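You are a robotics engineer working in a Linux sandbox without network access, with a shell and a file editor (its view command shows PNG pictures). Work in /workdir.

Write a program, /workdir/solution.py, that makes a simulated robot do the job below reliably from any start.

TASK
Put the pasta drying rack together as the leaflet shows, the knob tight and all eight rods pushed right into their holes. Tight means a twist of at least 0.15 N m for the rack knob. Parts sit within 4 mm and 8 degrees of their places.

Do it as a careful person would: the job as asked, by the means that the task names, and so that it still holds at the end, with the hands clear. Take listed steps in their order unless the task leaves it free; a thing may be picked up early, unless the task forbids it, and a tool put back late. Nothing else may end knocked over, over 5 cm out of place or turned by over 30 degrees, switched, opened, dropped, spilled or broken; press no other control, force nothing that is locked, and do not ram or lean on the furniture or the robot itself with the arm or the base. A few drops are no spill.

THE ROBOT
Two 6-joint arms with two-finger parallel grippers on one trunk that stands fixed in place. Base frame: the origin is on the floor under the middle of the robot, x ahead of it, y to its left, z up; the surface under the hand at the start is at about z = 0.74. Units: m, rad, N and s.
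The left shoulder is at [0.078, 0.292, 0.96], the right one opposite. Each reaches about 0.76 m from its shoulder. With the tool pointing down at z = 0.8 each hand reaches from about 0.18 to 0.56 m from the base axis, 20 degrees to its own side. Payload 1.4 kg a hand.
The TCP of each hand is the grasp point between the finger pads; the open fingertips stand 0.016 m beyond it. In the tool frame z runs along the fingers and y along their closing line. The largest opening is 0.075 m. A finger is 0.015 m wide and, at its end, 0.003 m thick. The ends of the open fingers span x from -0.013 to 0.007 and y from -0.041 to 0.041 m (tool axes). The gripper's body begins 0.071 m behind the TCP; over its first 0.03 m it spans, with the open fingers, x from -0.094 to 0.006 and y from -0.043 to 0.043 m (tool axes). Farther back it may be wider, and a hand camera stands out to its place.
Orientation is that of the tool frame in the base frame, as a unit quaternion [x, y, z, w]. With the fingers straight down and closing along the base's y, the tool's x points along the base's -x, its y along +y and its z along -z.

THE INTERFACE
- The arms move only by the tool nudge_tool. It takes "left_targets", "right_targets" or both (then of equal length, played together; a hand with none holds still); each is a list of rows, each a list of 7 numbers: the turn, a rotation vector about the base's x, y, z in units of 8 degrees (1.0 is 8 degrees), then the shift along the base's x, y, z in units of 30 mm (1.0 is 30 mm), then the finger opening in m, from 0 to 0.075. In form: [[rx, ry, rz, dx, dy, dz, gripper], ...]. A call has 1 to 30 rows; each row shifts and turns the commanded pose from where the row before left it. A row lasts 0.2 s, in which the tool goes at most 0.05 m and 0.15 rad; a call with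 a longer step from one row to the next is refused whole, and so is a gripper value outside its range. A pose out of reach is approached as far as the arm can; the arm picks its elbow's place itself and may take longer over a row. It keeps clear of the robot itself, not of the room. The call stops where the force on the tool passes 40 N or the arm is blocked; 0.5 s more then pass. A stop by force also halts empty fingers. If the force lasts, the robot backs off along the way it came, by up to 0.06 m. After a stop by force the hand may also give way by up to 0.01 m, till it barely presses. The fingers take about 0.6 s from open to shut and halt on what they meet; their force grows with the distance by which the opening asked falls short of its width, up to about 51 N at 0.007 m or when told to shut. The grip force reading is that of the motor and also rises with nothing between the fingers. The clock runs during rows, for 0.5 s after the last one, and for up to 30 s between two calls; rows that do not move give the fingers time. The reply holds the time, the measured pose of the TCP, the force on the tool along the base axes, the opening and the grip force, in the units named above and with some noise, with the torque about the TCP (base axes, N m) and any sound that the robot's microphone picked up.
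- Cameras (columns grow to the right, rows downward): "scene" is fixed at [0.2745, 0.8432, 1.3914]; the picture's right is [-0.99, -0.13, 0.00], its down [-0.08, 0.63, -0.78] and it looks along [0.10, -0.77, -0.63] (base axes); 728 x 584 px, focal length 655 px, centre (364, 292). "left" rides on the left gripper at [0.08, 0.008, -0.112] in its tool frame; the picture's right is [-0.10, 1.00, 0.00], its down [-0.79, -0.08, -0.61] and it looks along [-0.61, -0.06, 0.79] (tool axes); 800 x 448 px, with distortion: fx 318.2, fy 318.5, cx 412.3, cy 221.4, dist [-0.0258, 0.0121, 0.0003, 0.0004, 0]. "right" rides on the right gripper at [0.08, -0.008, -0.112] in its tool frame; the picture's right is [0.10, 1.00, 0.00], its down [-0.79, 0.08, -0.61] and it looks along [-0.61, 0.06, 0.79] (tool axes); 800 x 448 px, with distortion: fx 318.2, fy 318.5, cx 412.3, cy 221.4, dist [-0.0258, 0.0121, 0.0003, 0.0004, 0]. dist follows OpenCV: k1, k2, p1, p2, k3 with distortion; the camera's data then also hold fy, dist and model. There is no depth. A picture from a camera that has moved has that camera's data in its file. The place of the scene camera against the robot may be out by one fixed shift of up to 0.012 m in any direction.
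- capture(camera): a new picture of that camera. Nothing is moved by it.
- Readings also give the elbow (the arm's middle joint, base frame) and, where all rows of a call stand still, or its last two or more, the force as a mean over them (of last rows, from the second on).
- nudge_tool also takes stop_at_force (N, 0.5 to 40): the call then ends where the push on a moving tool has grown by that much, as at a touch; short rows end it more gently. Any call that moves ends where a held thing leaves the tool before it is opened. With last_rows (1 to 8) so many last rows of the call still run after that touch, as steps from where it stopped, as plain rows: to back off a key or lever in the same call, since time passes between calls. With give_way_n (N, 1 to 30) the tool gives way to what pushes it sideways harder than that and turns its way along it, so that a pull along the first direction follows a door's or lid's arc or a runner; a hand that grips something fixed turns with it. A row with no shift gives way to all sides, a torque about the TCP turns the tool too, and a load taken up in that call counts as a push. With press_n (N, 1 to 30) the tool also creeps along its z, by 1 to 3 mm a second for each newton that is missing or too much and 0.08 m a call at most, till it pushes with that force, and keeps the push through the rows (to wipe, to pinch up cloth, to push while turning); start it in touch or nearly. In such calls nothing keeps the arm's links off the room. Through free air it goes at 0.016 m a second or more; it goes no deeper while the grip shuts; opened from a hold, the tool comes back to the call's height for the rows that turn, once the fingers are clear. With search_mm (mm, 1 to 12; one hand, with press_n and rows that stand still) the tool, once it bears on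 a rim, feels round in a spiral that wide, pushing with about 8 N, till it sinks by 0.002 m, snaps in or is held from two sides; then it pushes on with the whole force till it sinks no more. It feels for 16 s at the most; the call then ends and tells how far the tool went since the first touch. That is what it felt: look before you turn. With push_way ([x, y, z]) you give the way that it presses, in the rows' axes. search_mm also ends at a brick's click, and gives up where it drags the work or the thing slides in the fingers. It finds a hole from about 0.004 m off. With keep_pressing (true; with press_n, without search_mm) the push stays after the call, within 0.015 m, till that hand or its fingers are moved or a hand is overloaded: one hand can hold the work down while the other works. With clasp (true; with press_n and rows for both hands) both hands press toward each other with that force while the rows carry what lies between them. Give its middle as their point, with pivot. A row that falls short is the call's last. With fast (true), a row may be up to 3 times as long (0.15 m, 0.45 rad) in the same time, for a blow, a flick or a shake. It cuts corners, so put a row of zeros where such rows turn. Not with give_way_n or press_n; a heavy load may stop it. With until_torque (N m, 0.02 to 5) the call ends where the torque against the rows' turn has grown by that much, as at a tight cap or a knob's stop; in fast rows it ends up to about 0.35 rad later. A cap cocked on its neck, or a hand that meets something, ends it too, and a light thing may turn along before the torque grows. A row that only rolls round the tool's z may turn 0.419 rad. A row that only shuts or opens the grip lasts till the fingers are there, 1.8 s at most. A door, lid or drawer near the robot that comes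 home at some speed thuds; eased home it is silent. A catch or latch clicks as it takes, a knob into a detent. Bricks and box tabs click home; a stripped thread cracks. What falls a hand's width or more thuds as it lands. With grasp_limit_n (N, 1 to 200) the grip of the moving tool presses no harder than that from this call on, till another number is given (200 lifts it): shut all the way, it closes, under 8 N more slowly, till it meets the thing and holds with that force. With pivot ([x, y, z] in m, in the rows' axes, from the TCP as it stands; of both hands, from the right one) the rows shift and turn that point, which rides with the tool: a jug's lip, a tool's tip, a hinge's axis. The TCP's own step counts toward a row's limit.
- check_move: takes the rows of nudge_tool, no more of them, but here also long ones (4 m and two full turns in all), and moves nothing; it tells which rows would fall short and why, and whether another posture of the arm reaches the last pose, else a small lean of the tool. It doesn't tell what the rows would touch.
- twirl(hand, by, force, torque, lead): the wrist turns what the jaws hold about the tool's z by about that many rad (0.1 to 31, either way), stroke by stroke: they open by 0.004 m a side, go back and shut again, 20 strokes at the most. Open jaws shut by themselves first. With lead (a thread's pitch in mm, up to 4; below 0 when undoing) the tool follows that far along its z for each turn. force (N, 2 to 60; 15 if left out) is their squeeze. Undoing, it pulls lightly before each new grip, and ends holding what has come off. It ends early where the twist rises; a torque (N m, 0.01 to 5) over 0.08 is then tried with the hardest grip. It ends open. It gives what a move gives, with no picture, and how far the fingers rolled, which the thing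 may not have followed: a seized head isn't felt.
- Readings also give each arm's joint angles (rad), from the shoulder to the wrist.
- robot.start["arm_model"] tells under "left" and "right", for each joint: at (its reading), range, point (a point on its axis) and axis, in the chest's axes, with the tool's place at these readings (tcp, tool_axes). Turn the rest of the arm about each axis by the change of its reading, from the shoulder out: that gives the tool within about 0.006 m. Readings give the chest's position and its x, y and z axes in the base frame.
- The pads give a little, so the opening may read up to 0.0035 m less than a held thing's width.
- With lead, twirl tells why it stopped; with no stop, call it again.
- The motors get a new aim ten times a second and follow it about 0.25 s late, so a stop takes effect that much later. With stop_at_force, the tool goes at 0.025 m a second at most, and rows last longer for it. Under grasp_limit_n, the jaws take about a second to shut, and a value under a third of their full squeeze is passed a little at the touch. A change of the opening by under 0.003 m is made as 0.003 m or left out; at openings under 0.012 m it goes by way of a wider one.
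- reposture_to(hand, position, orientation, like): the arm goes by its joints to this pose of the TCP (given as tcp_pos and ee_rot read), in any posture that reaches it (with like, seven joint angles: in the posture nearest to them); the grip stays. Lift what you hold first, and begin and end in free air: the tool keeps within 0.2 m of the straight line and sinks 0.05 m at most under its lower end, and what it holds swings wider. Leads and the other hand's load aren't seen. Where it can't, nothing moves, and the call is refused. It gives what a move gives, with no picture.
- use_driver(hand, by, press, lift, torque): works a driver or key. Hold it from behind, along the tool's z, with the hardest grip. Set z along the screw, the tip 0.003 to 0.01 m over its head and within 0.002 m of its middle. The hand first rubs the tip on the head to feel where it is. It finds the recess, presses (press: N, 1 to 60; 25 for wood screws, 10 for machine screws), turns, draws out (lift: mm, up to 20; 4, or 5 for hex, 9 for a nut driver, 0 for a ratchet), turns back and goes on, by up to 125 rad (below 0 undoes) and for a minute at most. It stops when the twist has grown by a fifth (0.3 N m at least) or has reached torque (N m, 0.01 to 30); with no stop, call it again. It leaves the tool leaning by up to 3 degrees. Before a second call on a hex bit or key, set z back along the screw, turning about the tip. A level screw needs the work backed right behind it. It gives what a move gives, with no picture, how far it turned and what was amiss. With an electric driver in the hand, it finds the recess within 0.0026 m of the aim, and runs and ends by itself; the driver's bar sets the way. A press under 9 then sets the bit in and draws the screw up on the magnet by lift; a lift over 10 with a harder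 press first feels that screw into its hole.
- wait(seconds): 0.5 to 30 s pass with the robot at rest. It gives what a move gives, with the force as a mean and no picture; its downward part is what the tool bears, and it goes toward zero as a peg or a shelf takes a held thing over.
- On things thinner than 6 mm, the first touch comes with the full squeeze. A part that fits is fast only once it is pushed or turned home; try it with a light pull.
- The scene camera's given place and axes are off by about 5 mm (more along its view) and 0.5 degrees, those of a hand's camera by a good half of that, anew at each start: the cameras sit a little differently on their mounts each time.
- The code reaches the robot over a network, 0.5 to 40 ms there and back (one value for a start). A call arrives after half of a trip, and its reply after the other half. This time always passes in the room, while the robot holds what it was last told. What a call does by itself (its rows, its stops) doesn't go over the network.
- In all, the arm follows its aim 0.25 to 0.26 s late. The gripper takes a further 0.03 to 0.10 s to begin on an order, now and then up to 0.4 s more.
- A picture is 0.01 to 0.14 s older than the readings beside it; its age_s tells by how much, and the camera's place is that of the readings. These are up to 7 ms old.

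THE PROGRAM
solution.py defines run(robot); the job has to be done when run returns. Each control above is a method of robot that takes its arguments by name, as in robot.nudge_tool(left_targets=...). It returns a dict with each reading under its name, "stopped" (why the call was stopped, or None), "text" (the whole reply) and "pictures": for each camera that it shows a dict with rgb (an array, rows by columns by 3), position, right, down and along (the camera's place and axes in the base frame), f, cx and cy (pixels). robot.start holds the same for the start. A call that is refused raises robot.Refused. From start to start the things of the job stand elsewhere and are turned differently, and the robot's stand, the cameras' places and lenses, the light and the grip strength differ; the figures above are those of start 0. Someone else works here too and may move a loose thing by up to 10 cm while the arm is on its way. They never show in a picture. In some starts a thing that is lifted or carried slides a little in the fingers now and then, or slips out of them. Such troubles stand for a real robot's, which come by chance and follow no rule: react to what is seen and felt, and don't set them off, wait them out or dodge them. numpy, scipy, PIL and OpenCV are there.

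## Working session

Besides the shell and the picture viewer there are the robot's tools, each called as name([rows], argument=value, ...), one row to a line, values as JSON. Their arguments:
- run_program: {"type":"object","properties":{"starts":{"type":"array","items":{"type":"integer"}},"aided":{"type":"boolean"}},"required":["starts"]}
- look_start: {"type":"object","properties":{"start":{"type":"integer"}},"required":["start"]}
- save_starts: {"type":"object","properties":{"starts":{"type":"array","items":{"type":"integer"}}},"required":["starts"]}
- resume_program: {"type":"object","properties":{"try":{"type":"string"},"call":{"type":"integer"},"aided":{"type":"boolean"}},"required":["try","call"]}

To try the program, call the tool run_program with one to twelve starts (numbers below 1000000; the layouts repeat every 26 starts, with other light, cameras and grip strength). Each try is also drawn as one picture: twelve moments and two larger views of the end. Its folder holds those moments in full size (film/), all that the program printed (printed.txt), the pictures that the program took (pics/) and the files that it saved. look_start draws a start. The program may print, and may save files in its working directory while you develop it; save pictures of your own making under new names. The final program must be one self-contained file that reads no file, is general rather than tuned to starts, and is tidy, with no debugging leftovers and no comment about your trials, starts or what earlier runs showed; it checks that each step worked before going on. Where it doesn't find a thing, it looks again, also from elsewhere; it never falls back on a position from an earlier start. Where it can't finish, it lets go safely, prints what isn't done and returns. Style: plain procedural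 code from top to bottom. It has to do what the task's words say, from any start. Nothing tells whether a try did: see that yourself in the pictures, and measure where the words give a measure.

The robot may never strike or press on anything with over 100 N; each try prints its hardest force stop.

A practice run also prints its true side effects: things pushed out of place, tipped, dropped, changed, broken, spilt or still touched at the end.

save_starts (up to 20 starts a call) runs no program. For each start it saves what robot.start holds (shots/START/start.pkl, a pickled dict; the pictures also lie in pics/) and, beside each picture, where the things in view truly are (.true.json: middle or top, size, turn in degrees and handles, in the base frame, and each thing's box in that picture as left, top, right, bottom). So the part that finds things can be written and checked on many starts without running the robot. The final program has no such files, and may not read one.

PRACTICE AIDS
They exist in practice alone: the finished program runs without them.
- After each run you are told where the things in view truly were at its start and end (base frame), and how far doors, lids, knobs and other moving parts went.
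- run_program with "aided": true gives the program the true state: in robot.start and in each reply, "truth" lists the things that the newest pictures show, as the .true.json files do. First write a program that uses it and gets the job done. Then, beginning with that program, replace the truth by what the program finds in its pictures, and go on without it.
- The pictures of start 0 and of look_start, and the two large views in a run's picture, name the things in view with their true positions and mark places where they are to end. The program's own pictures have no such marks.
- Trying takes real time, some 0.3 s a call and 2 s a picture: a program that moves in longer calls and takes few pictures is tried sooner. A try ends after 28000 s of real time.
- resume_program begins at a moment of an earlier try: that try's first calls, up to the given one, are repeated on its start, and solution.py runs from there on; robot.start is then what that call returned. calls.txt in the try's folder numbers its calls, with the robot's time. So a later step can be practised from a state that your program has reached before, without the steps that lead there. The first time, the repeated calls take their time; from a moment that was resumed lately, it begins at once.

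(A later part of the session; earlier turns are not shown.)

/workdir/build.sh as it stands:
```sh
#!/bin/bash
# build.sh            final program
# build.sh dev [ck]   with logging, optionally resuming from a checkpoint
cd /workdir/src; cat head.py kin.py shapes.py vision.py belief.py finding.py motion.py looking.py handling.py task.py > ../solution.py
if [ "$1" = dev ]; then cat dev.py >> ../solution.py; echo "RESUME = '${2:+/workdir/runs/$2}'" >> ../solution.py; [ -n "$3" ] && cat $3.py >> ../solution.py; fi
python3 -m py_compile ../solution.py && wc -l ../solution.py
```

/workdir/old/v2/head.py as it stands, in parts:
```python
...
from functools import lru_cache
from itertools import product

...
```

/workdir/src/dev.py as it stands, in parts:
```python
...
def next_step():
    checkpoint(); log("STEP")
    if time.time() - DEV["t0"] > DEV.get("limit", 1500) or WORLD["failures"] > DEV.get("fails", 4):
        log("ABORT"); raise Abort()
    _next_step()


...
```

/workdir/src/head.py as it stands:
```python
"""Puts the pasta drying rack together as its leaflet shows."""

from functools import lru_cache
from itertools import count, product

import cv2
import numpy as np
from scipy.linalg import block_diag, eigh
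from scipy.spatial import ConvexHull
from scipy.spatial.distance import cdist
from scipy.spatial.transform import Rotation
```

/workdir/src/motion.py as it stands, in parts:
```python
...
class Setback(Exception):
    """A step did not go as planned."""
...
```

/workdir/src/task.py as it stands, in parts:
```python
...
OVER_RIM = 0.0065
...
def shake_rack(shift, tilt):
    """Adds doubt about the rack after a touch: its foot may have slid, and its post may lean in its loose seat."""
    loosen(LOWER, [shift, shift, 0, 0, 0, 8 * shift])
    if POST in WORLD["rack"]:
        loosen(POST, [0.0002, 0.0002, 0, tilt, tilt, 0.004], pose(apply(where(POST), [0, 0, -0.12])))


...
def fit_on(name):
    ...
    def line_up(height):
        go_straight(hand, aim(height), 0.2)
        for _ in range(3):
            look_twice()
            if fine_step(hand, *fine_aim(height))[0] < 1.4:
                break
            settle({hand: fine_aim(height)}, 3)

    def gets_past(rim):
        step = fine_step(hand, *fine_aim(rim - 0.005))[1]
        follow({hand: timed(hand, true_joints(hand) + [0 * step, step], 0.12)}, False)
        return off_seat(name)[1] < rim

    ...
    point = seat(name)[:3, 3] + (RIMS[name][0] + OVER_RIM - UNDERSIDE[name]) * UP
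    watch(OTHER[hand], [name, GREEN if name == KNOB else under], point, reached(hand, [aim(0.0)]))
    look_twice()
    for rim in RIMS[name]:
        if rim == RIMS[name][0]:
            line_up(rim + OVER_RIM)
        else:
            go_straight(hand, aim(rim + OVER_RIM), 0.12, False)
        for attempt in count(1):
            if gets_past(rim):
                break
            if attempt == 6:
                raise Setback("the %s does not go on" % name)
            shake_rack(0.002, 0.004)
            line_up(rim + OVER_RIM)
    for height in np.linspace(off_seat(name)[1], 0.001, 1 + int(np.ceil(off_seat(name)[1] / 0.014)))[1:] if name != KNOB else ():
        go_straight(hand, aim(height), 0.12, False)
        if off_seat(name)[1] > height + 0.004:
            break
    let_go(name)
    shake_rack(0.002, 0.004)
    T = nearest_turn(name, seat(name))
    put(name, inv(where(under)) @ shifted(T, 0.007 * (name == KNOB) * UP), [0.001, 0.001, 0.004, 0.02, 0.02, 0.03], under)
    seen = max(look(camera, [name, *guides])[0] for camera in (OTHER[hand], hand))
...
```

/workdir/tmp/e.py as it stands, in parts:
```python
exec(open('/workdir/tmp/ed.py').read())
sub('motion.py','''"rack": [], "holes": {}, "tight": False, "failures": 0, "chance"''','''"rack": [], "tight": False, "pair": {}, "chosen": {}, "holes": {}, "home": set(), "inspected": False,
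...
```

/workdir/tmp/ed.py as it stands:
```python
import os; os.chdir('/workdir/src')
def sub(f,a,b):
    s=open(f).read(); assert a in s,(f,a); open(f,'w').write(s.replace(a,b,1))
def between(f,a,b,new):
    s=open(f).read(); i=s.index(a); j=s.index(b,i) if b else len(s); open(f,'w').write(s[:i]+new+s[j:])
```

```bash
cd /workdir; cat src/belief.py
```

```text
# ---------------------------------------------------------------- what is known: one Kalman filter for arms, cameras and parts

STIFFNESS = np.array([80.0, 80.0, 80.0, 10.0, 10.0, 10.0])
OFFSET, FLEX, PLAY, BACKLASH, SLACK, TRIM, STAND, MOUNT = (slice(0, 6), slice(6, 12), slice(12, 18), slice(18, 24),
                                                           slice(24, 30), slice(30, 33), slice(33, 39), slice(39, 45))
SLACK_SIZE = np.array([0.8, 0.5, 0.5, 1.1, 1.1, 1.1]) * 1e-3
ARM_ERRORS = 1e-3 * np.concatenate([np.zeros(6), [0, 0.8, 0.5, 7, 7, 0], [0, 0, 0, 1, 2, 0], [-2.5, -0.4, -0.1, -0.1, -0.6, -0.5], np.zeros(21)])
ARM_DOUBT = 1e-3 * np.concatenate([[15, 15, 15, 55, 50, 50], [0.5, 0.7, 1, 5, 6, 3], [0, 0, 0, 1.5, 1.5, 1], [1.2, 0.4, 0.3, 0.5, 0.5, 0.5],
                                   1e3 * SLACK_SIZE, [5, 5, 5], [2.5, 2.5, 2.5, 12, 12, 5], [2.5, 2.5, 4.5, 6, 6, 6]])
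LINK_CENTRES = np.array([[0, 1, 0, 0, 0, 0], [0, 0.5, 0.5, 0, 0, 0], [0, 0, 0.5, 0.5, 0, 0], [0, 0, 0, 0.3, 0.7, 0], [0, 0, 0, 0, 1, 0], [0, 0, 0, 0, 1, 0]])
LINK_WEIGHTS = np.triu(np.tile(9.81 * np.array([0, 1.24, 0.85, 0.46, 0.35, 0.55]), (6, 1)))
NAMES = ["scene"] + list(SHAPES)
SLOT = {hand: slice(45 * i, 45 * i + 45) for i, hand in enumerate(SIDE)}
SLOT.update({name: slice(90 + 6 * i, 96 + 6 * i) for i, name in enumerate(NAMES)})
SIZE = 90 + 6 * len(NAMES)

ARMS = {}
THINGS = {}
WORLD = {}


def moved(T, twist):
    return T @ pose(twist[:3], turn(twist[3:]))


def skew(v):
    return np.array([[0, -v[2], v[1]], [v[2], 0, -v[0]], [-v[1], v[0], 0]])


def adjoint(T):
    A = np.zeros((6, 6))
    A[:3, :3] = A[3:, 3:] = T[:3, :3]
    A[:3, 3:] = skew(T[:3, 3]) @ T[:3, :3]
    return A


def arm_doubt(hand):
    """The covariance of an arm's error figures; its trim about cancels what the others do to the fingertips over the table."""
    T = pose([0.38, 0.2 * SIDE[hand], 0.85], tool_axes(-0.3 * SIDE[hand], 0))
    A = np.eye(45)
    A[TRIM, OFFSET] = -jacobian(hand, solve_arm(hand, T)[0])[:3]
    A[TRIM, STAND][:, 3:] = skew(T[:3, 3] - arm_base(hand))
    return A @ np.diag(ARM_DOUBT ** 2) @ A.T


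def error_terms(hand, q):
    """The matrix that turns an arm's error figures into the difference between true and read joint angles.

    The trim is a fixed shift of the TCP that the joints make up, which takes much of them where the elbow is nearly straight."""
    points, axes, T = chain(hand, q)
    centres = LINK_CENTRES @ points + np.array([0, 0, 0, 0, 0.03, 0.09])[:, None] * T[..., None, :3, 2]
    torque = cross(LINK_WEIGHTS @ centres - LINK_WEIGHTS.sum(1)[:, None] * points, axes)[..., 2] + ARMS[hand]["load"]
    J = np.concatenate([cross(axes, T[..., None, :3, 3] - points), axes], -1)
    one = np.ones_like(torque)
    terms = [np.eye(6) * d[..., None] for d in (one, torque - [0, 9, 4.2, 0, 0, 0], np.tanh(torque / 0.06), one * ARMS[hand]["way"], one)]
    return np.concatenate(terms + [np.linalg.solve(J @ J.swapaxes(-1, -2) + 1e-4 * np.eye(6), J[..., :3])], -1)


def true_joints(hand, q=None):
    q = ARMS[hand]["q"] if q is None else q
    return q + error_terms(hand, q) @ ARMS[hand]["errors"][:33]


def readings_for(hand, true):
    """The joint readings that go with true joint angles."""
    q = true = np.asarray(true)
    for _ in range(25):
        miss = true - true_joints(hand, q)
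        q = np.maximum(q + miss, [-9, -9, STRAIGHT + 0.25, -9, -9, -9])
        if np.abs(miss).max() < 2e-4:
            break
    return q


def stand_pose(hand):
    return moved(pose(arm_base(hand)), ARMS[hand]["errors"][STAND]) @ pose(-arm_base(hand))


def tool_state(hand):
    """The true pose of the tool, and its twist in the base frame for each figure of the filter."""
    q, stand = ARMS[hand]["q"], stand_pose(hand)
    terms = error_terms(hand, q)
    points, axes, T = chain(hand, q + terms @ ARMS[hand]["errors"][:33])
    J = np.zeros((6, SIZE))
    J[:, SLOT[hand]][:, :33] = adjoint(stand) @ np.vstack([cross(points, axes).T, axes.T]) @ terms
    J[:, SLOT[hand]][:, STAND] = adjoint(pose(arm_base(hand)))
    return stand @ T, J


def tool_pose(hand):
    return stand_pose(hand) @ forward(hand, true_joints(hand))


def joints_for(hand, T):
    """The true joint angles for poses of the tool, and the room left to the limits of these and of their readings."""
    true, room = solve_arm(hand, inv(stand_pose(hand)) @ T)
    inward = np.maximum(0.0, rz(-SIDE[hand] * true[..., 0])[..., 0] @ -ARMS[hand]["errors"][TRIM]) / 0.129
    read_bend = np.maximum(0.3, 1.24 * np.sqrt(inward))
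    spare = true[..., 2] - STRAIGHT - read_bend - inward / read_bend
    room = np.array(np.minimum(np.where(room < 0, room, limit_room(true)), 0.04 + np.minimum(spare, 0.25 * spare)))
    close = (room > 0) & (limit_room(true) < 0.35)
    room[close] = np.minimum(room[close], limit_room(2 * true[close] - true_joints(hand, true[close])))
    return true, room


def state(name):
    """The pose of a hand or a thing, and its twist in the base frame for each figure of the filter."""
    if name in SIDE:
        return tool_state(name)
    thing = THINGS[name]
    T, J = state(thing["parent"]) if thing["parent"] else (np.eye(4), np.zeros((6, SIZE)))
    T = T @ thing["T"]
    J[:, SLOT[name]] += adjoint(T)
    return T, J


def where(name):
    if name in SIDE:
        return tool_pose(name)
    parent = THINGS[name]["parent"]
    return where(parent) @ THINGS[name]["T"] if parent else THINGS[name]["T"].copy()


def mount_pose(hand):
    return moved(ARMS[hand]["mount"], ARMS[hand]["errors"][MOUNT])


def camera_state(pic):
    if pic["camera"] == "scene":
        return state("scene")
    hand = pic["camera"]
    T, J = tool_state(hand)
    T = T @ mount_pose(hand)
    J[:, SLOT[hand]][:, MOUNT] += adjoint(T)
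    return T, J


def known():
    return [name for name in SHAPES if name in THINGS]


def missing():
    return [name for name in SHAPES if name not in THINGS]


def carrier(name):
    """The hand that carries a thing, or None."""
    while name and name not in SIDE:
        name = THINGS[name]["parent"]
    return name


def loosen(name, doubt, frame=None):
    """Adds doubt about a thing's pose: three shifts and three turns in a frame, or about its middle along the base's axes."""
    T = where(name)
    A = adjoint(inv(T) @ (pose(T[:3, 3]) if frame is None else frame))
    WORLD["P"][SLOT[name], SLOT[name]] += A @ np.diag(np.square(doubt)) @ A.T


def put(name, T, doubt, parent=None):
    """Starts afresh on a thing, at the pose T in its parent's frame."""
    THINGS[name] = {"T": T.copy(), "parent": parent}
    WORLD["P"][SLOT[name], :] = WORLD["P"][:, SLOT[name]] = 0
    loosen(name, doubt)


def hand_over(name, parent):
    """From now on the thing moves with another parent; what is known about it is kept."""
    T, J = state(name)
    base, K = state(parent) if parent else (np.eye(4), 0)
    A, P = adjoint(inv(T)) @ (J - K), WORLD["P"]
    rows = A @ P
    P[SLOT[name], :], P[:, SLOT[name]] = rows, rows.T
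    P[SLOT[name], SLOT[name]] = rows @ A.T
    THINGS[name] = {"T": inv(base) @ T, "parent": parent}


def relabel(name, T):
    """Gives a part the pose T, in which it looks the same as before."""
    S = inv(where(name)) @ T
    A, P = adjoint(inv(S)), WORLD["P"]
    THINGS[name]["T"] = THINGS[name]["T"] @ S
    P[SLOT[name], :] = A @ P[SLOT[name], :]
    P[:, SLOT[name]] = P[:, SLOT[name]] @ A.T


def forget(name):
    """A part is no longer where it was, and neither is anything that sat on it."""
    for child in [child for child in known() if THINGS[child]["parent"] == name]:
        forget(child)
    del THINGS[name]
    WORLD["rack"] = [part for part in WORLD["rack"] if part != name]
    WORLD["holes"] = {hole: rod for hole, rod in WORLD["holes"].items() if rod != name}
    WORLD["home"] = WORLD["home"] & set(WORLD["holes"])
    WORLD["tight"] = WORLD["tight"] and name != KNOB


def snapshot():
    return {hand: ARMS[hand]["errors"] for hand in SIDE}, {name: thing["T"] for name, thing in THINGS.items()}


def restore(saved, change=np.zeros(SIZE)):
    for hand, errors in saved[0].items():
        ARMS[hand]["errors"] = errors + change[SLOT[hand]]
    for name, T in saved[1].items():
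        THINGS[name]["T"] = moved(T, change[SLOT[name]])


def note_joints(hand, q):
    """Takes in new joint readings; the part of the arm's error that follows no rule fades as the joints move."""
    arm, P = ARMS[hand], WORLD["P"]
    step = q - arm["q"]
    arm["way"] = np.clip(arm["way"] + step / 0.003, -1, 1)
    arm["q"] = q
    keep = np.exp(-np.abs(step).sum() / 1.2)
    index = np.arange(SIZE)[SLOT[hand]][SLACK]
    arm["errors"] = arm["errors"].copy()
    arm["errors"][SLACK] *= keep
    P[index, :] *= keep
    P[:, index] *= keep
    P[index, index] += (1 - keep ** 2) * SLACK_SIZE ** 2


def develop(pic, camera):
    """Adds the smoothed picture and its colour maps; colours are judged against the table's, as this camera sees it."""
    pic = dict(pic, camera=camera)
    tint = tints(pic["rgb"])
    C = camera_state(pic)[0]
    grid = np.array([(x, y, TABLE) for x in np.arange(0.38, 0.64, 0.01) for y in np.arange(-0.5, 0.5, 0.01)])
    P = apply(inv(C), grid)
    uv = project(pic, P)
    seen = in_frame(pic, P, uv)
    solids, balls = screens(pic, C, [])
    seen[seen] = ~(behind_solids(P[seen], solids, 0.004) | behind_balls(P[seen], balls))
    if seen.sum() > 150:
        values = lookup(tint, uv[seen][None])[0]
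        values = values[values[:, 0] < np.percentile(values[:, 0], 30) + 0.05]
        WORLD["table tint"].setdefault(camera, []).append(np.median(values, 0))
    known = WORLD["table tint"].get(camera, [np.array([-0.2, 0.0, 4.5])])
    pic["smooth"] = cv2.GaussianBlur(pic["rgb"].astype(np.float32), (0, 0), 0.6)
    pic["maps"] = colour_maps(tint - np.median(known, 0))
    return pic


def screens(pic, C, names):
    """The convex bodies and balls, in the camera's frame, that can hide things: the robot and the named parts."""
    solids, balls = [TRUNK_SOLID[None] @ C], []
    for hand in SIDE:
        solids.append(gripper_solids(round(ARMS[hand]["width"], 3)) @ inv(tool_pose(hand)) @ C)
        if hand != pic["camera"]:
            centres, radii = arm_balls(hand, [true_joints(hand)], 0.0)
            balls.append(np.column_stack([apply(inv(C), centres[0]), radii])[FINGER_BALLS:])
    solids += [SHAPES[name]["solids"] @ inv(where(name)) @ C for name in names]
    return np.vstack(solids), np.vstack(balls)


def view_of(pic, names):
    """The visible edge samples of the named things, as they are believed to lie."""
    C = camera_state(pic)[0]
    solids, balls = screens(pic, C, [])
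    poses = {name: inv(C) @ where(name) for name in THINGS if name in SHAPES}
    bodies = {name: SHAPES[name]["solids"] @ inv(T) for name, T in poses.items()}
    found = {}
    for name in names:
        sight = unit(poses[name][:3, 3])
        near = [bodies[n] for n, T in poses.items() if n != name and np.linalg.norm(np.cross(T[:3, 3], sight)) < 0.28]
        S = edge_samples(pic, SHAPES[name], poses[name], np.vstack([solids] + near), balls)
        if S["weight"].sum() > 5:
            found[name] = S
    return found


def relative_state(pic, names):
    """The things' poses in the camera's frame, and their own twists for each figure of the filter."""
    C, K = camera_state(pic)
    states = [state(name) for name in names]
    return [inv(C) @ T for T, _ in states], np.vstack([adjoint(inv(T)) @ (J - K) for T, J in states])


def picture_doubt(pic, name, T):
    """What one picture cannot tell of a thing's pose T in the camera's frame, however many edges it shows."""
    sight = T[:3, 3] @ T[:3, :3] * (0.03 if carrier(name) == pic["camera"] else 0.012 if name == KNOB else 0.004)
    return block_diag(np.eye(3) * (7e-4 * max(T[2, 3], 0.15)) ** 2 + np.outer(sight, sight), np.eye(3) * 0.002 ** 2)


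def fit_picture(pic, names):
    """Bends the belief until the named things' edges lie on the picture's.

    Returns how well each thing agrees (0 to 1) and the covariance that would follow."""
    saved, P = snapshot(), WORLD["P"]
    change, shrink = np.zeros(SIZE), 1.0
    names = list(view_of(pic, names))
    if not names:
        return {}, P
    count = len(names)
    poses, A = relative_state(pic, names)
    floor = block_diag(*[picture_doubt(pic, name, T) for name, T in zip(names, poses)])
    first = A @ P @ A.T
    own = np.zeros(6 * count)
    for _ in range(9):
        views = view_of(pic, names)
        poses, A = relative_state(pic, names)
        prior = A @ P @ A.T + floor
        start = A @ change + own
        twist = own.copy()
        widest = 0.0
        for i, name in enumerate(names):
            if name in views:
                S, k = views[name], slice(6 * i, 6 * i + 6)
                J = edge_rows(pic, S, poses[i])[1]
                S["spread"] = np.clip(shrink * np.minimum(1.5 * np.sqrt(np.abs(((J @ first[k, k]) * J).sum(1))) + 1, 24), 0.8, None)
                widest = max(widest, S["spread"].max())
                find_edges(pic, SHAPES[name]["colour"], S, int(2 * S["spread"].max() + 2))
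        for _ in range(3):
            H, pull = np.zeros((6 * count, 6 * count)), np.zeros(6 * count)
            for i, name in enumerate(names):
                if name in views:
                    S, k = views[name], slice(6 * i, 6 * i + 6)
                    now, S["J"] = edge_rows(pic, S, moved(poses[i], twist[k]))
                    gap, S["trust"] = match_edges(S, now, S["spread"])
                    w = S["trust"] * S["weight"] / S["spread"] ** 2 * np.where(S["rim"], 1, np.minimum(1, 2 / S["spread"]))
                    H[k, k], pull[k] = S["J"].T @ (S["J"] * w[:, None]), S["J"].T @ (w * gap)
            gain = np.linalg.inv(np.eye(6 * count) + H @ prior)
            force = gain @ (pull + H @ (start + twist - own))
            twist = prior @ force - start + own
        change, own = P @ A.T @ force, floor @ force
        restore(saved, change)
        if widest < 0.81:
            break
        shrink *= 0.6
    AP = A @ P
    after = P - AP.T @ gain @ H @ AP
    return {name: agreement(S) for name, S in views.items()}, (after + after.T) / 2


def agreement(S):
    """The share of a thing's edges that were found, with an eye on the direction in which the fewest were."""
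    found = np.minimum(1, S["trust"] / np.where(S["rim"], 0.45, 0.3))
    weight = S["weight"] * np.where(S["rim"], 1, 0.5)
    n = S["normal"]
    spare = 1.5 * np.eye(2)
    least = eigh(n.T @ (n * (weight * found)[:, None]) + 0.7 * spare, n.T @ (n * weight[:, None]) + spare, eigvals_only=True)[0]
    return float(np.sqrt(max(least, 0) * (weight @ found) / weight.sum()))


def measure(pic, names, need=0.62):
    """Updates the belief from the things that the picture agrees with, and returns each one's agreement."""
    saved, scores = snapshot(), {}
    while names:
        now, P = fit_picture(pic, names)
        scores.update(now)
        names = [name for name in now if now[name] >= need]
        if len(names) == len(now):
            WORLD["P"] = P
            break
        restore(saved)
    return scores


def take_in(A, miss, doubt):
    """Updates the belief from a plain measurement: A times the filter's figures lies off by miss."""
    P = WORLD["P"]
    gain = np.linalg.solve(A @ P @ A.T + np.diag(np.square(doubt)), A @ P).T
    restore(snapshot(), gain @ miss)
    P = P - gain @ A @ P
    WORLD["P"] = (P + P.T) / 2


def aim_camera(pic, names):
    """Turns a hand camera's believed pose until the named parts lie on patches of their colours."""
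    C, J = camera_state(pic)
    A = adjoint(inv(C)) @ J
    spread, centre = A @ WORLD["P"] @ A.T, np.zeros(6)
    solids, balls = screens(pic, C, [])
    points = {}
    for name in names:
        P = apply(inv(C) @ where(name), SHAPES[name]["balls"][:, :3])
        P = P[in_frame(pic, P, project(pic, P), -30) & ~behind_solids(P, solids, 0.004) & ~behind_balls(P, balls)]
        if len(P):
            points[name] = P
    if len(points) < 2:
        return
    inverse, chance = np.linalg.inv(spread), np.random.default_rng(0)
    for blur, count in ((5, 4000), (3, 1500), (2, 1000), (1.5, 1000)):
        twists = chance.multivariate_normal(centre, spread, count)
        turns = Rotation.from_rotvec(twists[:, 3:]).as_matrix()
        soft = {colour: cv2.GaussianBlur(pic["maps"][colour], (0, 0), blur) for colour in {SHAPES[n]["colour"] for n in points}}
        merit = -0.03 * ((twists @ inverse) * twists).sum(1)
        for name, P in points.items():
            P = (P - twists[:, None, :3]) @ turns
            uv = project(pic, P)
            merit += np.where(in_frame(pic, P, uv, 0), lookup(soft[SHAPES[name]["colour"]], uv), 0.3).mean(1)
        best = twists[np.argsort(-merit)[:30]]
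        centre, spread = best[:8].mean(0), np.cov(best.T) + 0.05 * spread
    take_in(A[3:], centre[3:] + np.cross(unit(np.vstack(list(points.values())).mean(0)), centre[:3]) / 0.5, [0.012, 0.012, 0.03])


def doubt_between(name, other, point):
    """The covariance, in the base's axes, of where a point and the turn of one thing lie against another."""
    J = state(name)[1] - (state(other)[1] if other else 0)
    A = adjoint(pose(-np.asarray(point))) @ J
    return A @ WORLD["P"] @ A.T


# ---------------------------------------------------------------- the robot's body

TRUNK_BOXES = [(pose([0.05, 0, 0.83]), np.array([0.125, 0.44, 0.032])), (pose([-0.03, 0, 1.3]), np.array([0.04, 0.04, 0.5])),
               (pose([0.06, 0.3, 0.92]), np.array([0.05, 0.055, 0.08])), (pose([0.06, -0.3, 0.92]), np.array([0.05, 0.055, 0.08]))]
TRUNK_SOLID = solid([(x, y, z) for x in (-0.075, 0.18) for y in (-0.445, 0.445) for z in (0.79, 0.862)])
FINGER = np.array([(-0.002, 0.002, 0.013, 0.003), (0.003, 0.002, 0.012, 0.003), (0.002, 0.003, 0.003, 0.004), (-0.01, 0.003, 0.002, 0.004),
                   (0.001, 0.005, -0.012, 0.006), (-0.018, 0.005, -0.012, 0.006), (-0.002, 0.009, -0.032, 0.01), (-0.028, 0.009, -0.032, 0.01),
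                   (-0.007, 0.015, -0.057, 0.015), (-0.033, 0.015, -0.057, 0.015), (-0.058, 0.015, -0.06, 0.015)])
FINGER_BALLS, NO_BALLS = 2 * len(FINGER), np.zeros((0, 4))
PALM = np.array([(x, y, -0.085, 0.019) for x in (-0.011, -0.044, -0.077) for y in (-0.027, 0, 0.027)]
                + [(-0.044, 0, -0.125, 0.036), (-0.044, 0, -0.166, 0.038), (0.0, 0, -0.125, 0.011), (0.02, 0, -0.122, 0.011),
                   (0.04, 0, -0.12, 0.011), (0.06, 0, -0.118, 0.011), (0.082, 0, -0.115, 0.023)])


def hand_balls(width):
    return np.vstack([FINGER * [1, s, 1, 1] + [0, s * width / 2, 0, 0] for s in (-1, 1)] + [PALM])


def arm_balls(hand, Q, width, extra=NO_BALLS):
    """Balls that cover the arm, and extra ones in the tool frame, for each row of joint angles: centres and radii."""
    local = np.vstack([hand_balls(width), extra])
    points, axes, T = chain(hand, Q)
    bulge, (shoulder, elbow, wrist, knuckle) = SIDE[hand] * axes[:, 4], points[:, 1:5].swapaxes(0, 1)
    links = [knuckle + 0.055 * bulge, (wrist + knuckle) / 2 + 0.04 * bulge, wrist]
    links += [elbow + (wrist - elbow) * f for f in (0.8, 0.6, 0.4, 0.2, 0)] + [shoulder + (elbow - shoulder) * f for f in (0.8, 0.6, 0.4)]
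    centres = np.concatenate([local[:, :3] @ T[:, :3, :3].swapaxes(1, 2) + T[:, None, :3, 3], np.stack(links, 1)], 1)
    radii = np.concatenate([local[:, 3], [0.038, 0.036, 0.042, 0.04, 0.042, 0.045, 0.055, 0.055, 0.048, 0.04, 0.038]])
    return apply(stand_pose(hand), centres), radii
```

```bash
cd /workdir; sed -i 's/DEV.get("limit", 1500)/DEV.get("limit", 3500)/' src/dev.py; python3 - <<'E'
import re
exec(open('/workdir/tmp/ed.py').read())
sub('head.py','from itertools import count, product','from itertools import product')
sub('task.py','''        for attempt in count(1):
            if gets_past(rim):
                break
            if attempt == 6:
                raise Setback("the %s does not go on" % name)
            shake_rack(0.002, 0.004)
            line_up(rim + OVER_RIM)
''','''        for attempt in range(6):
            if attempt:
                shake_rack(0.002, 0.004)
                line_up(rim + OVER_RIM)
            if gets_past(rim):
                break
        else:
            raise Setback("the %s does not go on" % name)
''')
E
./build.sh dev 035_start0/ck/296.pkl; ls runs/035_start0/ck | tail -30; grep -n "STEP\|FIT_ON\|PRINT" runs/035_start0/log.txt | tail -20
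```

```text
2651 ../solution.py
304.pkl
304_m.pkl
305_m.pkl
308_m.pkl
310_m.pkl
311_m.pkl
312_m.pkl
313.pkl
313_m.pkl
314_m.pkl
317_m.pkl
319_m.pkl
320_m.pkl
321_m.pkl
322.pkl
322_m.pkl
323_m.pkl
326_m.pkl
328_m.pkl
329_m.pkl
330_m.pkl
331.pkl
331_m.pkl
332_m.pkl
335_m.pkl
337_m.pkl
338_m.pkl
339_m.pkl
340.pkl
340_m.pkl
300:[259 313s|543] PRINT Setback: the green hub does not go on
306:[262 315s|549] STEP
308:[263 315s|550] FIT_ON GR
332:[285 337s|590] STEP
340:[296 354s|609] STEP
342:[297 354s|611] FIT_ON KN
348:[302 363s|625] PRINT Setback: the rack post is not where it was
353:[304 363s|627] STEP
355:[305 363s|628] FIT_ON KN
362:[311 372s|641] PRINT Setback: the rack post is not where it was
367:[313 372s|643] STEP
369:[314 372s|644] FIT_ON KN
376:[320 381s|657] PRINT Setback: the rack post is not where it was
381:[322 381s|659] STEP
383:[323 381s|660] FIT_ON KN
390:[329 390s|674] PRINT Setback: the rack post is not where it was
395:[331 390s|676] STEP
397:[332 390s|677] FIT_ON KN
404:[338 399s|688] PRINT Setback: the rack post is not where it was
409:[340 399s|689] STEP
```

resume_program(try="035_start0", call=296, aided=true)

```text
start 0: the program ran to its end; ended at 691 s after 133 calls; force stops 0; side effects: none; picture: runs/039_start0/film.png
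truly, at the start (base frame, m): lower foot bar middle [0.451, 0.032, 0.754], turned -89.0 degrees; upper foot bar middle [0.254, -0.001, 0.754], turned 103.0 degrees; rack post middle [0.493, 0.236, 0.753], turned -76.0 degrees; red hub middle [0.571, 0.059, 0.752], turned -180.0 degrees; white spacer middle [0.557, -0.266, 0.757], turned 160.0 degrees; green hub middle [0.369, 0.117, 0.752], turned 152.0 degrees; drying rod middle [0.384, 0.4, 0.759], turned -77.0 degrees; drying rod middle [0.425, 0.41, 0.759], turned -77.0 degrees; drying rod middle [0.466, 0.42, 0.759], turned -77.0 degrees; drying rod middle [0.507, 0.429, 0.759], turned -77.0 degrees; drying rod middle [0.336, -0.217, 0.759], turned -86.0 degrees; drying rod middle [0.378, -0.214, 0.759], turned -86.0 degrees; drying rod middle [0.421, -0.211, 0.759], turned -86.0 degrees; drying rod middle [0.463, -0.209, 0.759], turned -86.0 degrees; rack knob middle [0.573, -0.055, 0.756], turned -94.0 degrees; rod rest middle [0.4, -0.213, 0.75], turned -86.0 degrees
truly, at the end (base frame, m): lower foot bar middle [0.398, -0.012, 0.754], turned -46.0 degrees; upper foot bar middle [0.398, -0.012, 0.754], turned 43.0 degrees; rack post middle [0.398, -0.012, 0.876], turned -137.0 degrees; red hub middle [0.397, -0.012, 0.93], turned 133.0 degrees; drying rod middle [0.384, 0.4, 0.759], turned -77.0 degrees; drying rod middle [0.425, 0.41, 0.759], turned -77.0 degrees; drying rod middle [0.466, 0.42, 0.759], turned -77.0 degrees; drying rod middle [0.507, 0.429, 0.759], turned -77.0 degrees; drying rod middle [0.284, -0.132, 0.759], turned -86.0 degrees; drying rod middle [0.329, -0.173, 0.759], turned -87.0 degrees; drying rod middle [0.37, -0.166, 0.759], turned -86.0 degrees; drying rod middle [0.412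, -0.163, 0.759], turned -86.0 degrees; rod rest middle [0.349, -0.168, 0.75], turned -86.0 degrees; rod rest middle [0.445, 0.415, 0.75], turned -77.0 degrees
[372] Setback: the rack knob is not on the post
[399] Setback: the rack knob is not where it was
[405] Setback: the rack knob is not where it was
[418] Setback: the rack knob is not where it was
[426] Setback: the rack knob is not where it was
```

```bash
cd /workdir; cat runs/039_start0/log.txt | cut -c1-260 | head -150
```

```text
[296 0s|342] STEP
[297 0s|343]   see scene UP 0.79/0.0 r5 0.92/0.0 r6 0.90/0.0 r7 0.93/0.0 r8 0.90/0.0 | 
[297 0s|343] FIT_ON KN
[298 359s|349]   move right miss [-2.   1.6 -4. ] F[-1.6, -1.6, 0.8] M0.00 w30.1 | KN [-2.1  1.5 25. ] [-0.4  0.6  0. ]
[299 359s|352]   see right KN 0.96/0.1 RE 0.89/0.9 SP 0.84/0.9 GR 0.82/1.1 r8 0.90/0.7 r7 0.88/0.7 r6 0.90/0.7 | KN [-1.9  0.4 25.2] [-0.5  0.6 -0. ]
[300 363s|356]   move left miss [ 1.1  2.9 -0.3] F[0.9, 0.8, -1.2] M0.04 w74.5 | KN [-2.   0.4 25.1] [-0.5  0.6 -0. ]
[301 363s|358]   see left KN 0.97/1.1 RE 0.78/0.7 GR 0.68/0.8 | KN [-2.2  0.1 25.3] [-0.9  1.  -0. ]
[302 363s|359]   see right KN 0.96/0.1 RE 0.89/0.1 SP 0.84/0.1 GR 0.82/0.1 r8 0.90/0.1 r7 0.88/0.1 r6 0.87/0.1 | KN [-2.2  0.1 25.3] [-0.9  1.  -0. ]
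[303 365s|361]   move right miss [-0.9  1.8  2.5] F[1.2, 2.7, 1.0] M-0.03 w30.1 | KN [-0.9  1.8 18.2] [ 0.3 -0.2  0. ]
[304 365s|362]   see left KN 0.98/0.2 RE 0.86/0.2 GR 0.69/0.2 | KN [-0.9  1.8 18.2] [-0.1  0.1 -0. ]
[305 365s|363]   see right KN 0.92/0.2 RE 0.90/0.4 SP 0.84/0.4 GR 0.78/0.4 r8 0.91/0.9 r7 0.89/0.9 r6 0.89/0.9 | KN [-1.1  2.1 18.2] [-0.1  0.1 -0. ]
[306 366s|364]   move right miss [0.1 0.2 0.3] F[3.8, 4.7, 2.6] M-0.06 w30.1 | KN [ 0.1  0.2 16.1] [-0. -0.  0.]
[307 366s|365]   see left KN 0.95/0.2 RE 0.86/0.1 GR 0.72/0.1 | KN [ 0.1  0.4 15.9] [-0.3  0.1 -0. ]
[308 366s|367]   see right KN 0.86/0.2 RE 0.91/0.4 SP 0.84/0.4 GR 0.80/0.4 r8 0.91/1.0 r7 0.90/1.0 r6 0.88/1.1 | KN [ 0.1  0.3 15.7] [-0.3  0.1 -0. ]
[309 368s|370]   move right miss [ 0.4 -0.1  2. ] F[2.8, 1.6, 1.0] M-0.05 w30.1 | KN [ 0.3 -0.1  6.3] [-0.3  0.  -0. ]
[310 369s|371]   grip right 51.1
[312 371s|373]   see left KN 0.67/1.2 RE 0.73/0.2 GR 0.80/0.3 | 
[313 371s|374]   see right KN 0.57/0.4 RE 0.89/0.4 SP 0.84/0.4 GR 0.85/0.4 r8 0.89/0.8 r7 0.88/0.8 r6 0.88/0.8 | 
[313 371s|374]   seated ('KN', np.True_, [0.2, 5.9, 0.0])
[313 371s|374] JOIN_RACK KN
[313 371s|374] STEP
[314 371s|375]   see scene LO 0.98/0.4 UP 0.94/0.4 PO 0.79/0.3 RE 0.94/0.2 SP 0.82/0.2 GR 0.75/0.2 KN 0.55/0.2 r1 0.92/0.0 r3 0.93/0.0 r4 0.92/0.0 r5 0.91/0.0 r6 0.88/0.0 r7 0.90/0.0 r8 0.90/0.0 | 
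[314 371s|376] TIGHTEN
[315 375s|378] TAKE_HOLD left LO [-80.   0.   4.] [  0. 135.   0.]
[317 378s|381]   see left LO 0.98/1.2 PO 0.83/1.3 UP 0.97/1.2 r4 0.84/0.6 | 
[320 382s|385]   grip left 39.6
[322 386s|394]   see right KN 0.65/1.0 GR 0.78/0.8 SP 0.79/0.8 RE 0.98/0.8 | 
[325 391s|402]   grip right 30.1
[326 395s|411]   move right miss [ 0.6 -0.3  0.1] F[-1.2, -4.0, -2.4] M0.06 w30.1 | 
[328 401s|423]   grip right 29.9
[329 406s|435]   move right miss [ 2.  -0.7  0.2] F[-2.1, -4.9, -0.4] M0.07 w29.9 | 
[331 411s|445]   grip right 30.1
[332 415s|457]   move right miss [ 2.  -0.4 -0.2] F[-1.3, -5.4, -3.1] M0.11 w29.9 | 
[334 421s|470]   grip right 30.1
[335 425s|482]   move right miss [ 1.4 -0.7 -0.5] F[-1.5, -3.5, 0.2] M0.05 w30.1 | 
[337 431s|496]   grip right 29.9
[338 436s|508]   move right miss [ 2.1 -0.3  0.2] F[1.4, -1.2, -0.1] M0.08 w29.9 | 
[340 440s|519]   see right KN 0.78/2.1 GR 0.76/1.0 SP 0.76/1.1 RE 0.98/1.1 r5 0.86/0.9 | 
[340 440s|519]   check_knob 4.9
[341 441s|523]   grip right 29.9
[342 446s|536]   move right miss [ 1.8 -0.3  1.6] F[-0.6, -0.3, 0.5] M0.08 w29.9 | 
[344 452s|548]   grip right 29.9
[345 456s|560]   move right miss [ 1.2 -0.7  1. ] F[-0.7, -2.1, -1.1] M0.02 w29.9 | 
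[347 462s|571]   grip right 29.9
[348 467s|582]   move right miss [ 1.1 -2.1  0.3] F[-2.0, -4.9, -1.0] M0.03 w29.9 | 
[350 472s|593]   grip right 29.9
[351 476s|603]   move right miss [ 0.8 -0.3  0.8] F[-1.3, -3.9, -1.6] M0.03 w29.9 | 
[353 482s|614]   grip right 30.1
[354 487s|626]   move right miss [ 0.4 -1.4  0.8] F[-0.7, -2.4, 0.0] M0.03 w30.1 | 
[356 491s|635]   see right KN 0.68/1.8 GR 0.79/0.5 SP 0.80/0.6 RE 0.97/0.7 r6 0.89/1.0 r5 0.85/1.1 | 
[356 491s|635]   check_knob 3.4
[357 492s|639]   grip right 30.1
[358 497s|651]   move right miss [ 1.6 -0.8  2.6] F[-0.9, -3.3, -0.6] M0.04 w30.1 | 
[360 503s|664]   grip right 30.1
[361 507s|677]   move right miss [ 1.  -0.4  1.2] F[-1.4, -3.4, -0.5] M0.05 w30.1 | 
[363 513s|690]   grip right 29.9
[364 517s|705]   move right miss [-0.3 -0.9  0.8] F[-1.2, -4.1, -1.4] M0.09 w29.9 | 
[366 523s|718]   grip right 29.9
[367 528s|734]   move right miss [ 0.6 -1.1  0.3] F[0.4, -2.8, -1.8] M0.07 w29.9 | 
[369 533s|744]   grip right 30.1
[370 537s|759]   move right miss [-0.  -0.8  0.1] F[-1.7, -2.4, -0.1] M0.08 w30.1 | 
[372 541s|767]   see right KN 0.61/1.2 GR 0.79/1.2 SP 0.79/1.2 RE 0.98/1.2 r6 0.89/0.6 | 
[372 541s|767] FORGET KN
[372 541s|767] PRINT Setback: the rack knob is not on the post
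[372 541s|767] AT check_knob < tighten < next_step < next_step < work
[372 541s|767] GET_CLEAR
[373 543s|769]   grip left 59.6
[375 545s|771]   grip right 66.0
[377 547s|773]   see left LO 0.97/1.7 UP 0.97/1.7 PO 0.84/1.3 r1 0.76/0.8 r3 0.73/0.7 r4 0.87/0.7 | 
[377 547s|775]   enter KN [ 325.5 -188.7  755.5] [-74.   59.6  81. ]
[377 547s|775]   see left KN 0.82/5.9 | 
[378 547s|778]   see right RE 0.97/1.0 SP 0.81/1.0 GR 0.63/0.9 r5 0.85/0.5 r6 0.86/0.4 | 
[378 547s|778] STEP
[379 547s|779]   see scene LO 0.98/0.3 UP 0.94/0.3 PO 0.80/0.2 RE 0.94/0.1 SP 0.83/0.1 GR 0.72/0.1 r1 0.91/0.0 r3 0.90/0.0 r5 0.92/0.0 r6 0.88/0.0 r7 0.92/0.0 r8 0.91/0.0 | 
[379 547s|779]   seated ('KN', np.False_, [192.8, -260.2, 84.1])
[379 547s|780] MAKE_WAY KN
[379 547s|782] DRAW_IN KN left [-11.8   2.4   9.2] [161.5 -33.3  55.9] [-0.05  0.09 -0.  ] True
[382 560s|791]   see left KN 0.66/7.4 UP 0.94/0.6 r4 0.87/0.7 r3 0.84/0.7 | 
[385 564s|795]   grip left 8.3
[385 564s|795] FORGET KN
[386 569s|803]   move left miss [ 7.5 -3.   5.5] F[1.8, -1.4, -1.3] M0.01 w8.3 | 
[387 570s|805]   grip left 50.8
[389 572s|809] STEP
[390 572s|812]   see scene LO 0.97/0.1 UP 0.95/0.1 PO 0.81/0.1 RE 0.96/0.1 SP 0.84/0.1 GR 0.73/0.1 r1 0.01/0.0 r3 0.23/0.0 r4 0.18/0.0 r5 0.92/0.0 r6 0.91/0.0 r7 0.90/0.0 r8 0.89/0.0 | 
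[390 572s|817]   enter r1 [ 381.7 -184.6  745. ] [-72.4  67.2  72.4]
[390 572s|819]   enter r3 [ 337.9 -168.8  759. ] [-71.9  67.5  71.9]
[390 572s|822]   enter r4 [ 379.3 -161.1  759. ] [-72.4  67.2  72.4]
[390 572s|822]   see scene r3 0.91/1.2 r4 0.89/1.1 | 
[392 589s|832]   see left LO 0.99/1.4 UP 0.96/1.4 PO 0.74/1.1 RE 0.95/0.9 SP 0.77/0.8 GR 0.66/0.7 r2 0.28/1.4 r3 0.81/1.2 r4 0.92/1.6 r5 0.85/1.4 r6 0.80/1.3 r7 0.83/1.2 r8 0.80/1.2 | 
[392 589s|837]   enter r2 [ 421.7 -159.1  759. ] [-72.7  67.   72.7]
[392 589s|837]   see left r2 0.91/0.4 | 
[393 589s|842]   see scene LO 0.97/0.1 UP 0.93/0.1 PO 0.79/0.1 RE 0.05/0.1 r4 0.87/0.1 r5 0.92/0.1 r6 0.89/0.1 r7 0.91/0.1 r8 0.92/0.1 | 
[396 602s|851]   see right LO 0.97/0.6 UP 0.98/0.6 PO 0.83/0.6 RE 0.96/0.6 SP 0.76/0.6 GR 0.72/0.6 r1 0.10/0.5 r2 0.86/0.6 r3 0.80/0.5 r4 0.87/0.5 r5 0.78/1.3 r6 0.71/1.2 r7 0.83/1.2 r8 0.76/1.2 | 
[396 602s|853]   enter KN [382.4 347.9 755.5] [ 53.5  72.2 -58.6]
[396 602s|856]   enter r1 [ 292.7 -130.1  759. ] [-71.3  67.9  71.3]
[396 602s|856]   see right KN 0.82/1.1 r1 0.83/0.0 | 
[396 602s|856]   seated ('KN', np.False_, [358.0, -260.3, 84.6])
[396 602s|856] MAKE_WAY KN
[396 602s|857] DRAW_IN KN left [-14.7  -4.7   4.2] [-103.4   51.   -48.6] [-0.07 -0.01 -0.  ] True
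[399 613s|866]   see left KN 0.42/0.6 r8 0.84/0.7 r7 0.81/0.7 r6 0.79/0.7 | 
[399 613s|866] FORGET KN
[399 613s|866] PRINT Setback: the rack knob is not where it was
[399 613s|866] AT confirm < reach_for < draw_in < make_way < fetch < next_step < next_step < work
[399 613s|866] GET_CLEAR
[400 613s|867]   see left r5 0.80/0.1 r6 0.79/0.1 r7 0.81/0.1 r8 0.82/0.1 | 
[401 613s|872]   see right LO 0.92/0.5 UP 0.74/0.5 r2 0.74/0.7 r3 0.70/0.4 r4 0.72/0.7 | 
[401 613s|874]   enter KN [ 319.5 -211.8  755.5] [-64.7  66.   70.8]
[401 613s|874]   see right KN 0.62/0.9 | 
[401 613s|874] STEP
[402 613s|877]   see scene UP 0.90/0.2 RE 0.92/0.5 SP 0.82/0.6 GR 0.73/0.6 r1 0.51/0.0 r5 0.92/0.0 r6 0.88/0.0 r7 0.90/0.0 r8 0.92/0.0 | 
[402 613s|877]   seated ('KN', np.False_, [220.5, -260.3, 84.1])
[402 613s|877] MAKE_WAY KN
[402 613s|880] DRAW_IN KN right [-12.6   4.6  -6.5] [ 19.   46.8 -19.7] [-0.03 -0.07 -0.  ] True
[405 628s|886]   see right KN 0.27/0.9 r3 0.78/1.2 r4 0.81/1.0 r1 0.47/0.8 | 
[405 628s|886] FORGET KN
[405 628s|886] PRINT Setback: the rack knob is not where it was
[405 628s|886] AT confirm < reach_for < draw_in < make_way < fetch < next_step < next_step < work
[405 628s|886] GET_CLEAR
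[406 628s|888]   see left LO 0.87/0.8 UP 0.96/0.8 r5 0.84/0.4 r6 0.88/0.4 r7 0.86/0.4 r8 0.87/0.4 | 
[407 628s|894]   see right LO 0.84/0.5 UP 0.46/0.5 PO 0.83/0.6 r1 0.50/0.4 r2 0.77/0.3 r3 0.74/0.3 r4 0.79/0.3 r5 0.87/1.1 r6 0.75/1.1 r7 0.74/1.1 r8 0.78/1.1 | 
[407 628s|896] STEP
[408 628s|899]   see scene UP 0.78/0.1 r5 0.92/0.0 r6 0.91/0.0 r7 0.91/0.0 r8 0.91/0.0 | 
[411 643s|908]   see left LO 0.97/0.8 UP 0.96/0.8 PO 0.76/1.1 RE 0.95/1.3 SP 0.79/1.3 GR 0.70/1.4 r1 0.64/0.5 r2 0.87/0.8 r3 0.82/0.7 r4 0.88/0.8 r5 0.82/1.3 r6 0.80/1.3 r7 0.82/1.2 r8 0.82/1.2 | 
[412 643s|913]   see scene LO 0.97/0.1 UP 0.92/0.1 PO 0.77/0.1 r1 0.52/0.1 r4 0.84/0.1 r5 0.92/0.1 r6 0.91/0.1 r7 0.91/0.1 r8 0.92/0.1 | 
[415 653s|922]   see right LO 0.98/0.2 UP 0.98/0.2 PO 0.83/0.1 RE 0.90/0.1 SP 0.76/0.1 GR 0.78/0.1 r1 0.71/0.2 r2 0.86/0.4 r3 0.81/0.3 r4 0.87/0.3 r5 0.69/1.0 r6 0.85/0.9 r7 0.82/0.9 r8 0.79/0.9 | 
[415 653s|924]   enter KN [384.4 348.1 755.5] [ 59.8  68.9 -65.5]
[415 653s|924]   see right KN 0.79/0.4 | 
[415 653s|924]   seated ('KN', np.False_, [358.0, -260.3, 84.5])
[415 653s|925] MAKE_WAY KN
[415 653s|925] DRAW_IN KN left [-14.6  -4.2   4.9] [-111.8   47.3  -53.6] [-0.07 -0.01 -0.  ] True
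[418 662s|934]   see left KN 0.40/0.1 r8 0.80/0.1 r7 0.81/0.2 r6 0.79/0.2 | 
[418 662s|934] FORGET KN
[418 662s|934] PRINT Setback: the rack knob is not where it was
[418 662s|934] AT confirm < reach_for < draw_in < make_way < fetch < next_step < next_step < work
[418 662s|934] GET_CLEAR
[419 662s|935]   see left r5 0.79/0.1 r6 0.79/0.1 r7 0.84/0.1 r8 0.80/0.1 | 
[420 662s|939]   see right LO 0.94/0.6 UP 0.76/0.6 r2 0.73/0.3 r3 0.62/0.3 r4 0.72/0.3 | 
[420 662s|941] STEP
[421 662s|943]   see scene LO 0.94/0.2 UP 0.91/0.2 RE 0.93/0.5 SP 0.81/0.6 GR 0.74/0.6 r1 0.50/0.0 r5 0.92/0.0 r6 0.92/0.0 r7 0.90/0.0 r8 0.90/0.0 | 
[423 672s|950]   see left LO 0.96/0.9 UP 0.95/0.9 PO 0.73/1.1 RE 0.94/1.1 SP 0.75/1.1 GR 0.67/1.1 r1 0.62/0.7 r2 0.91/0.9 r3 0.81/0.8 r4 0.88/0.8 r5 0.86/0.8 r6 0.81/0.7 r7 0.81/0.7 r8 0.83/0.7 | 
[423 672s|952]   enter KN [194.4 -31.1 755.5] [-68.7  63.3  75.2]
[423 672s|952]   see left KN 0.73/0.3 | 
[423 672s|952]   seated ('KN', np.False_, [212.5, -260.3, 84.3])
[423 672s|953] MAKE_WAY KN
[423 672s|954] DRAW_IN KN right [-34.   -1.2  -4.4] [52.1 52.2 87.7] [-0.  -0.1 -0. ] False
[426 682s|962]   see right r1 0.24/0.3 r3 0.67/0.3 r4 0.76/0.4 | 
[426 682s|962] FORGET KN
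[426 682s|962] PRINT Setback: the rack knob is not where it was
[426 682s|962] AT confirm < reach_for < draw_in < make_way < fetch < next_step < next_step < work
[426 682s|962] GET_CLEAR
```

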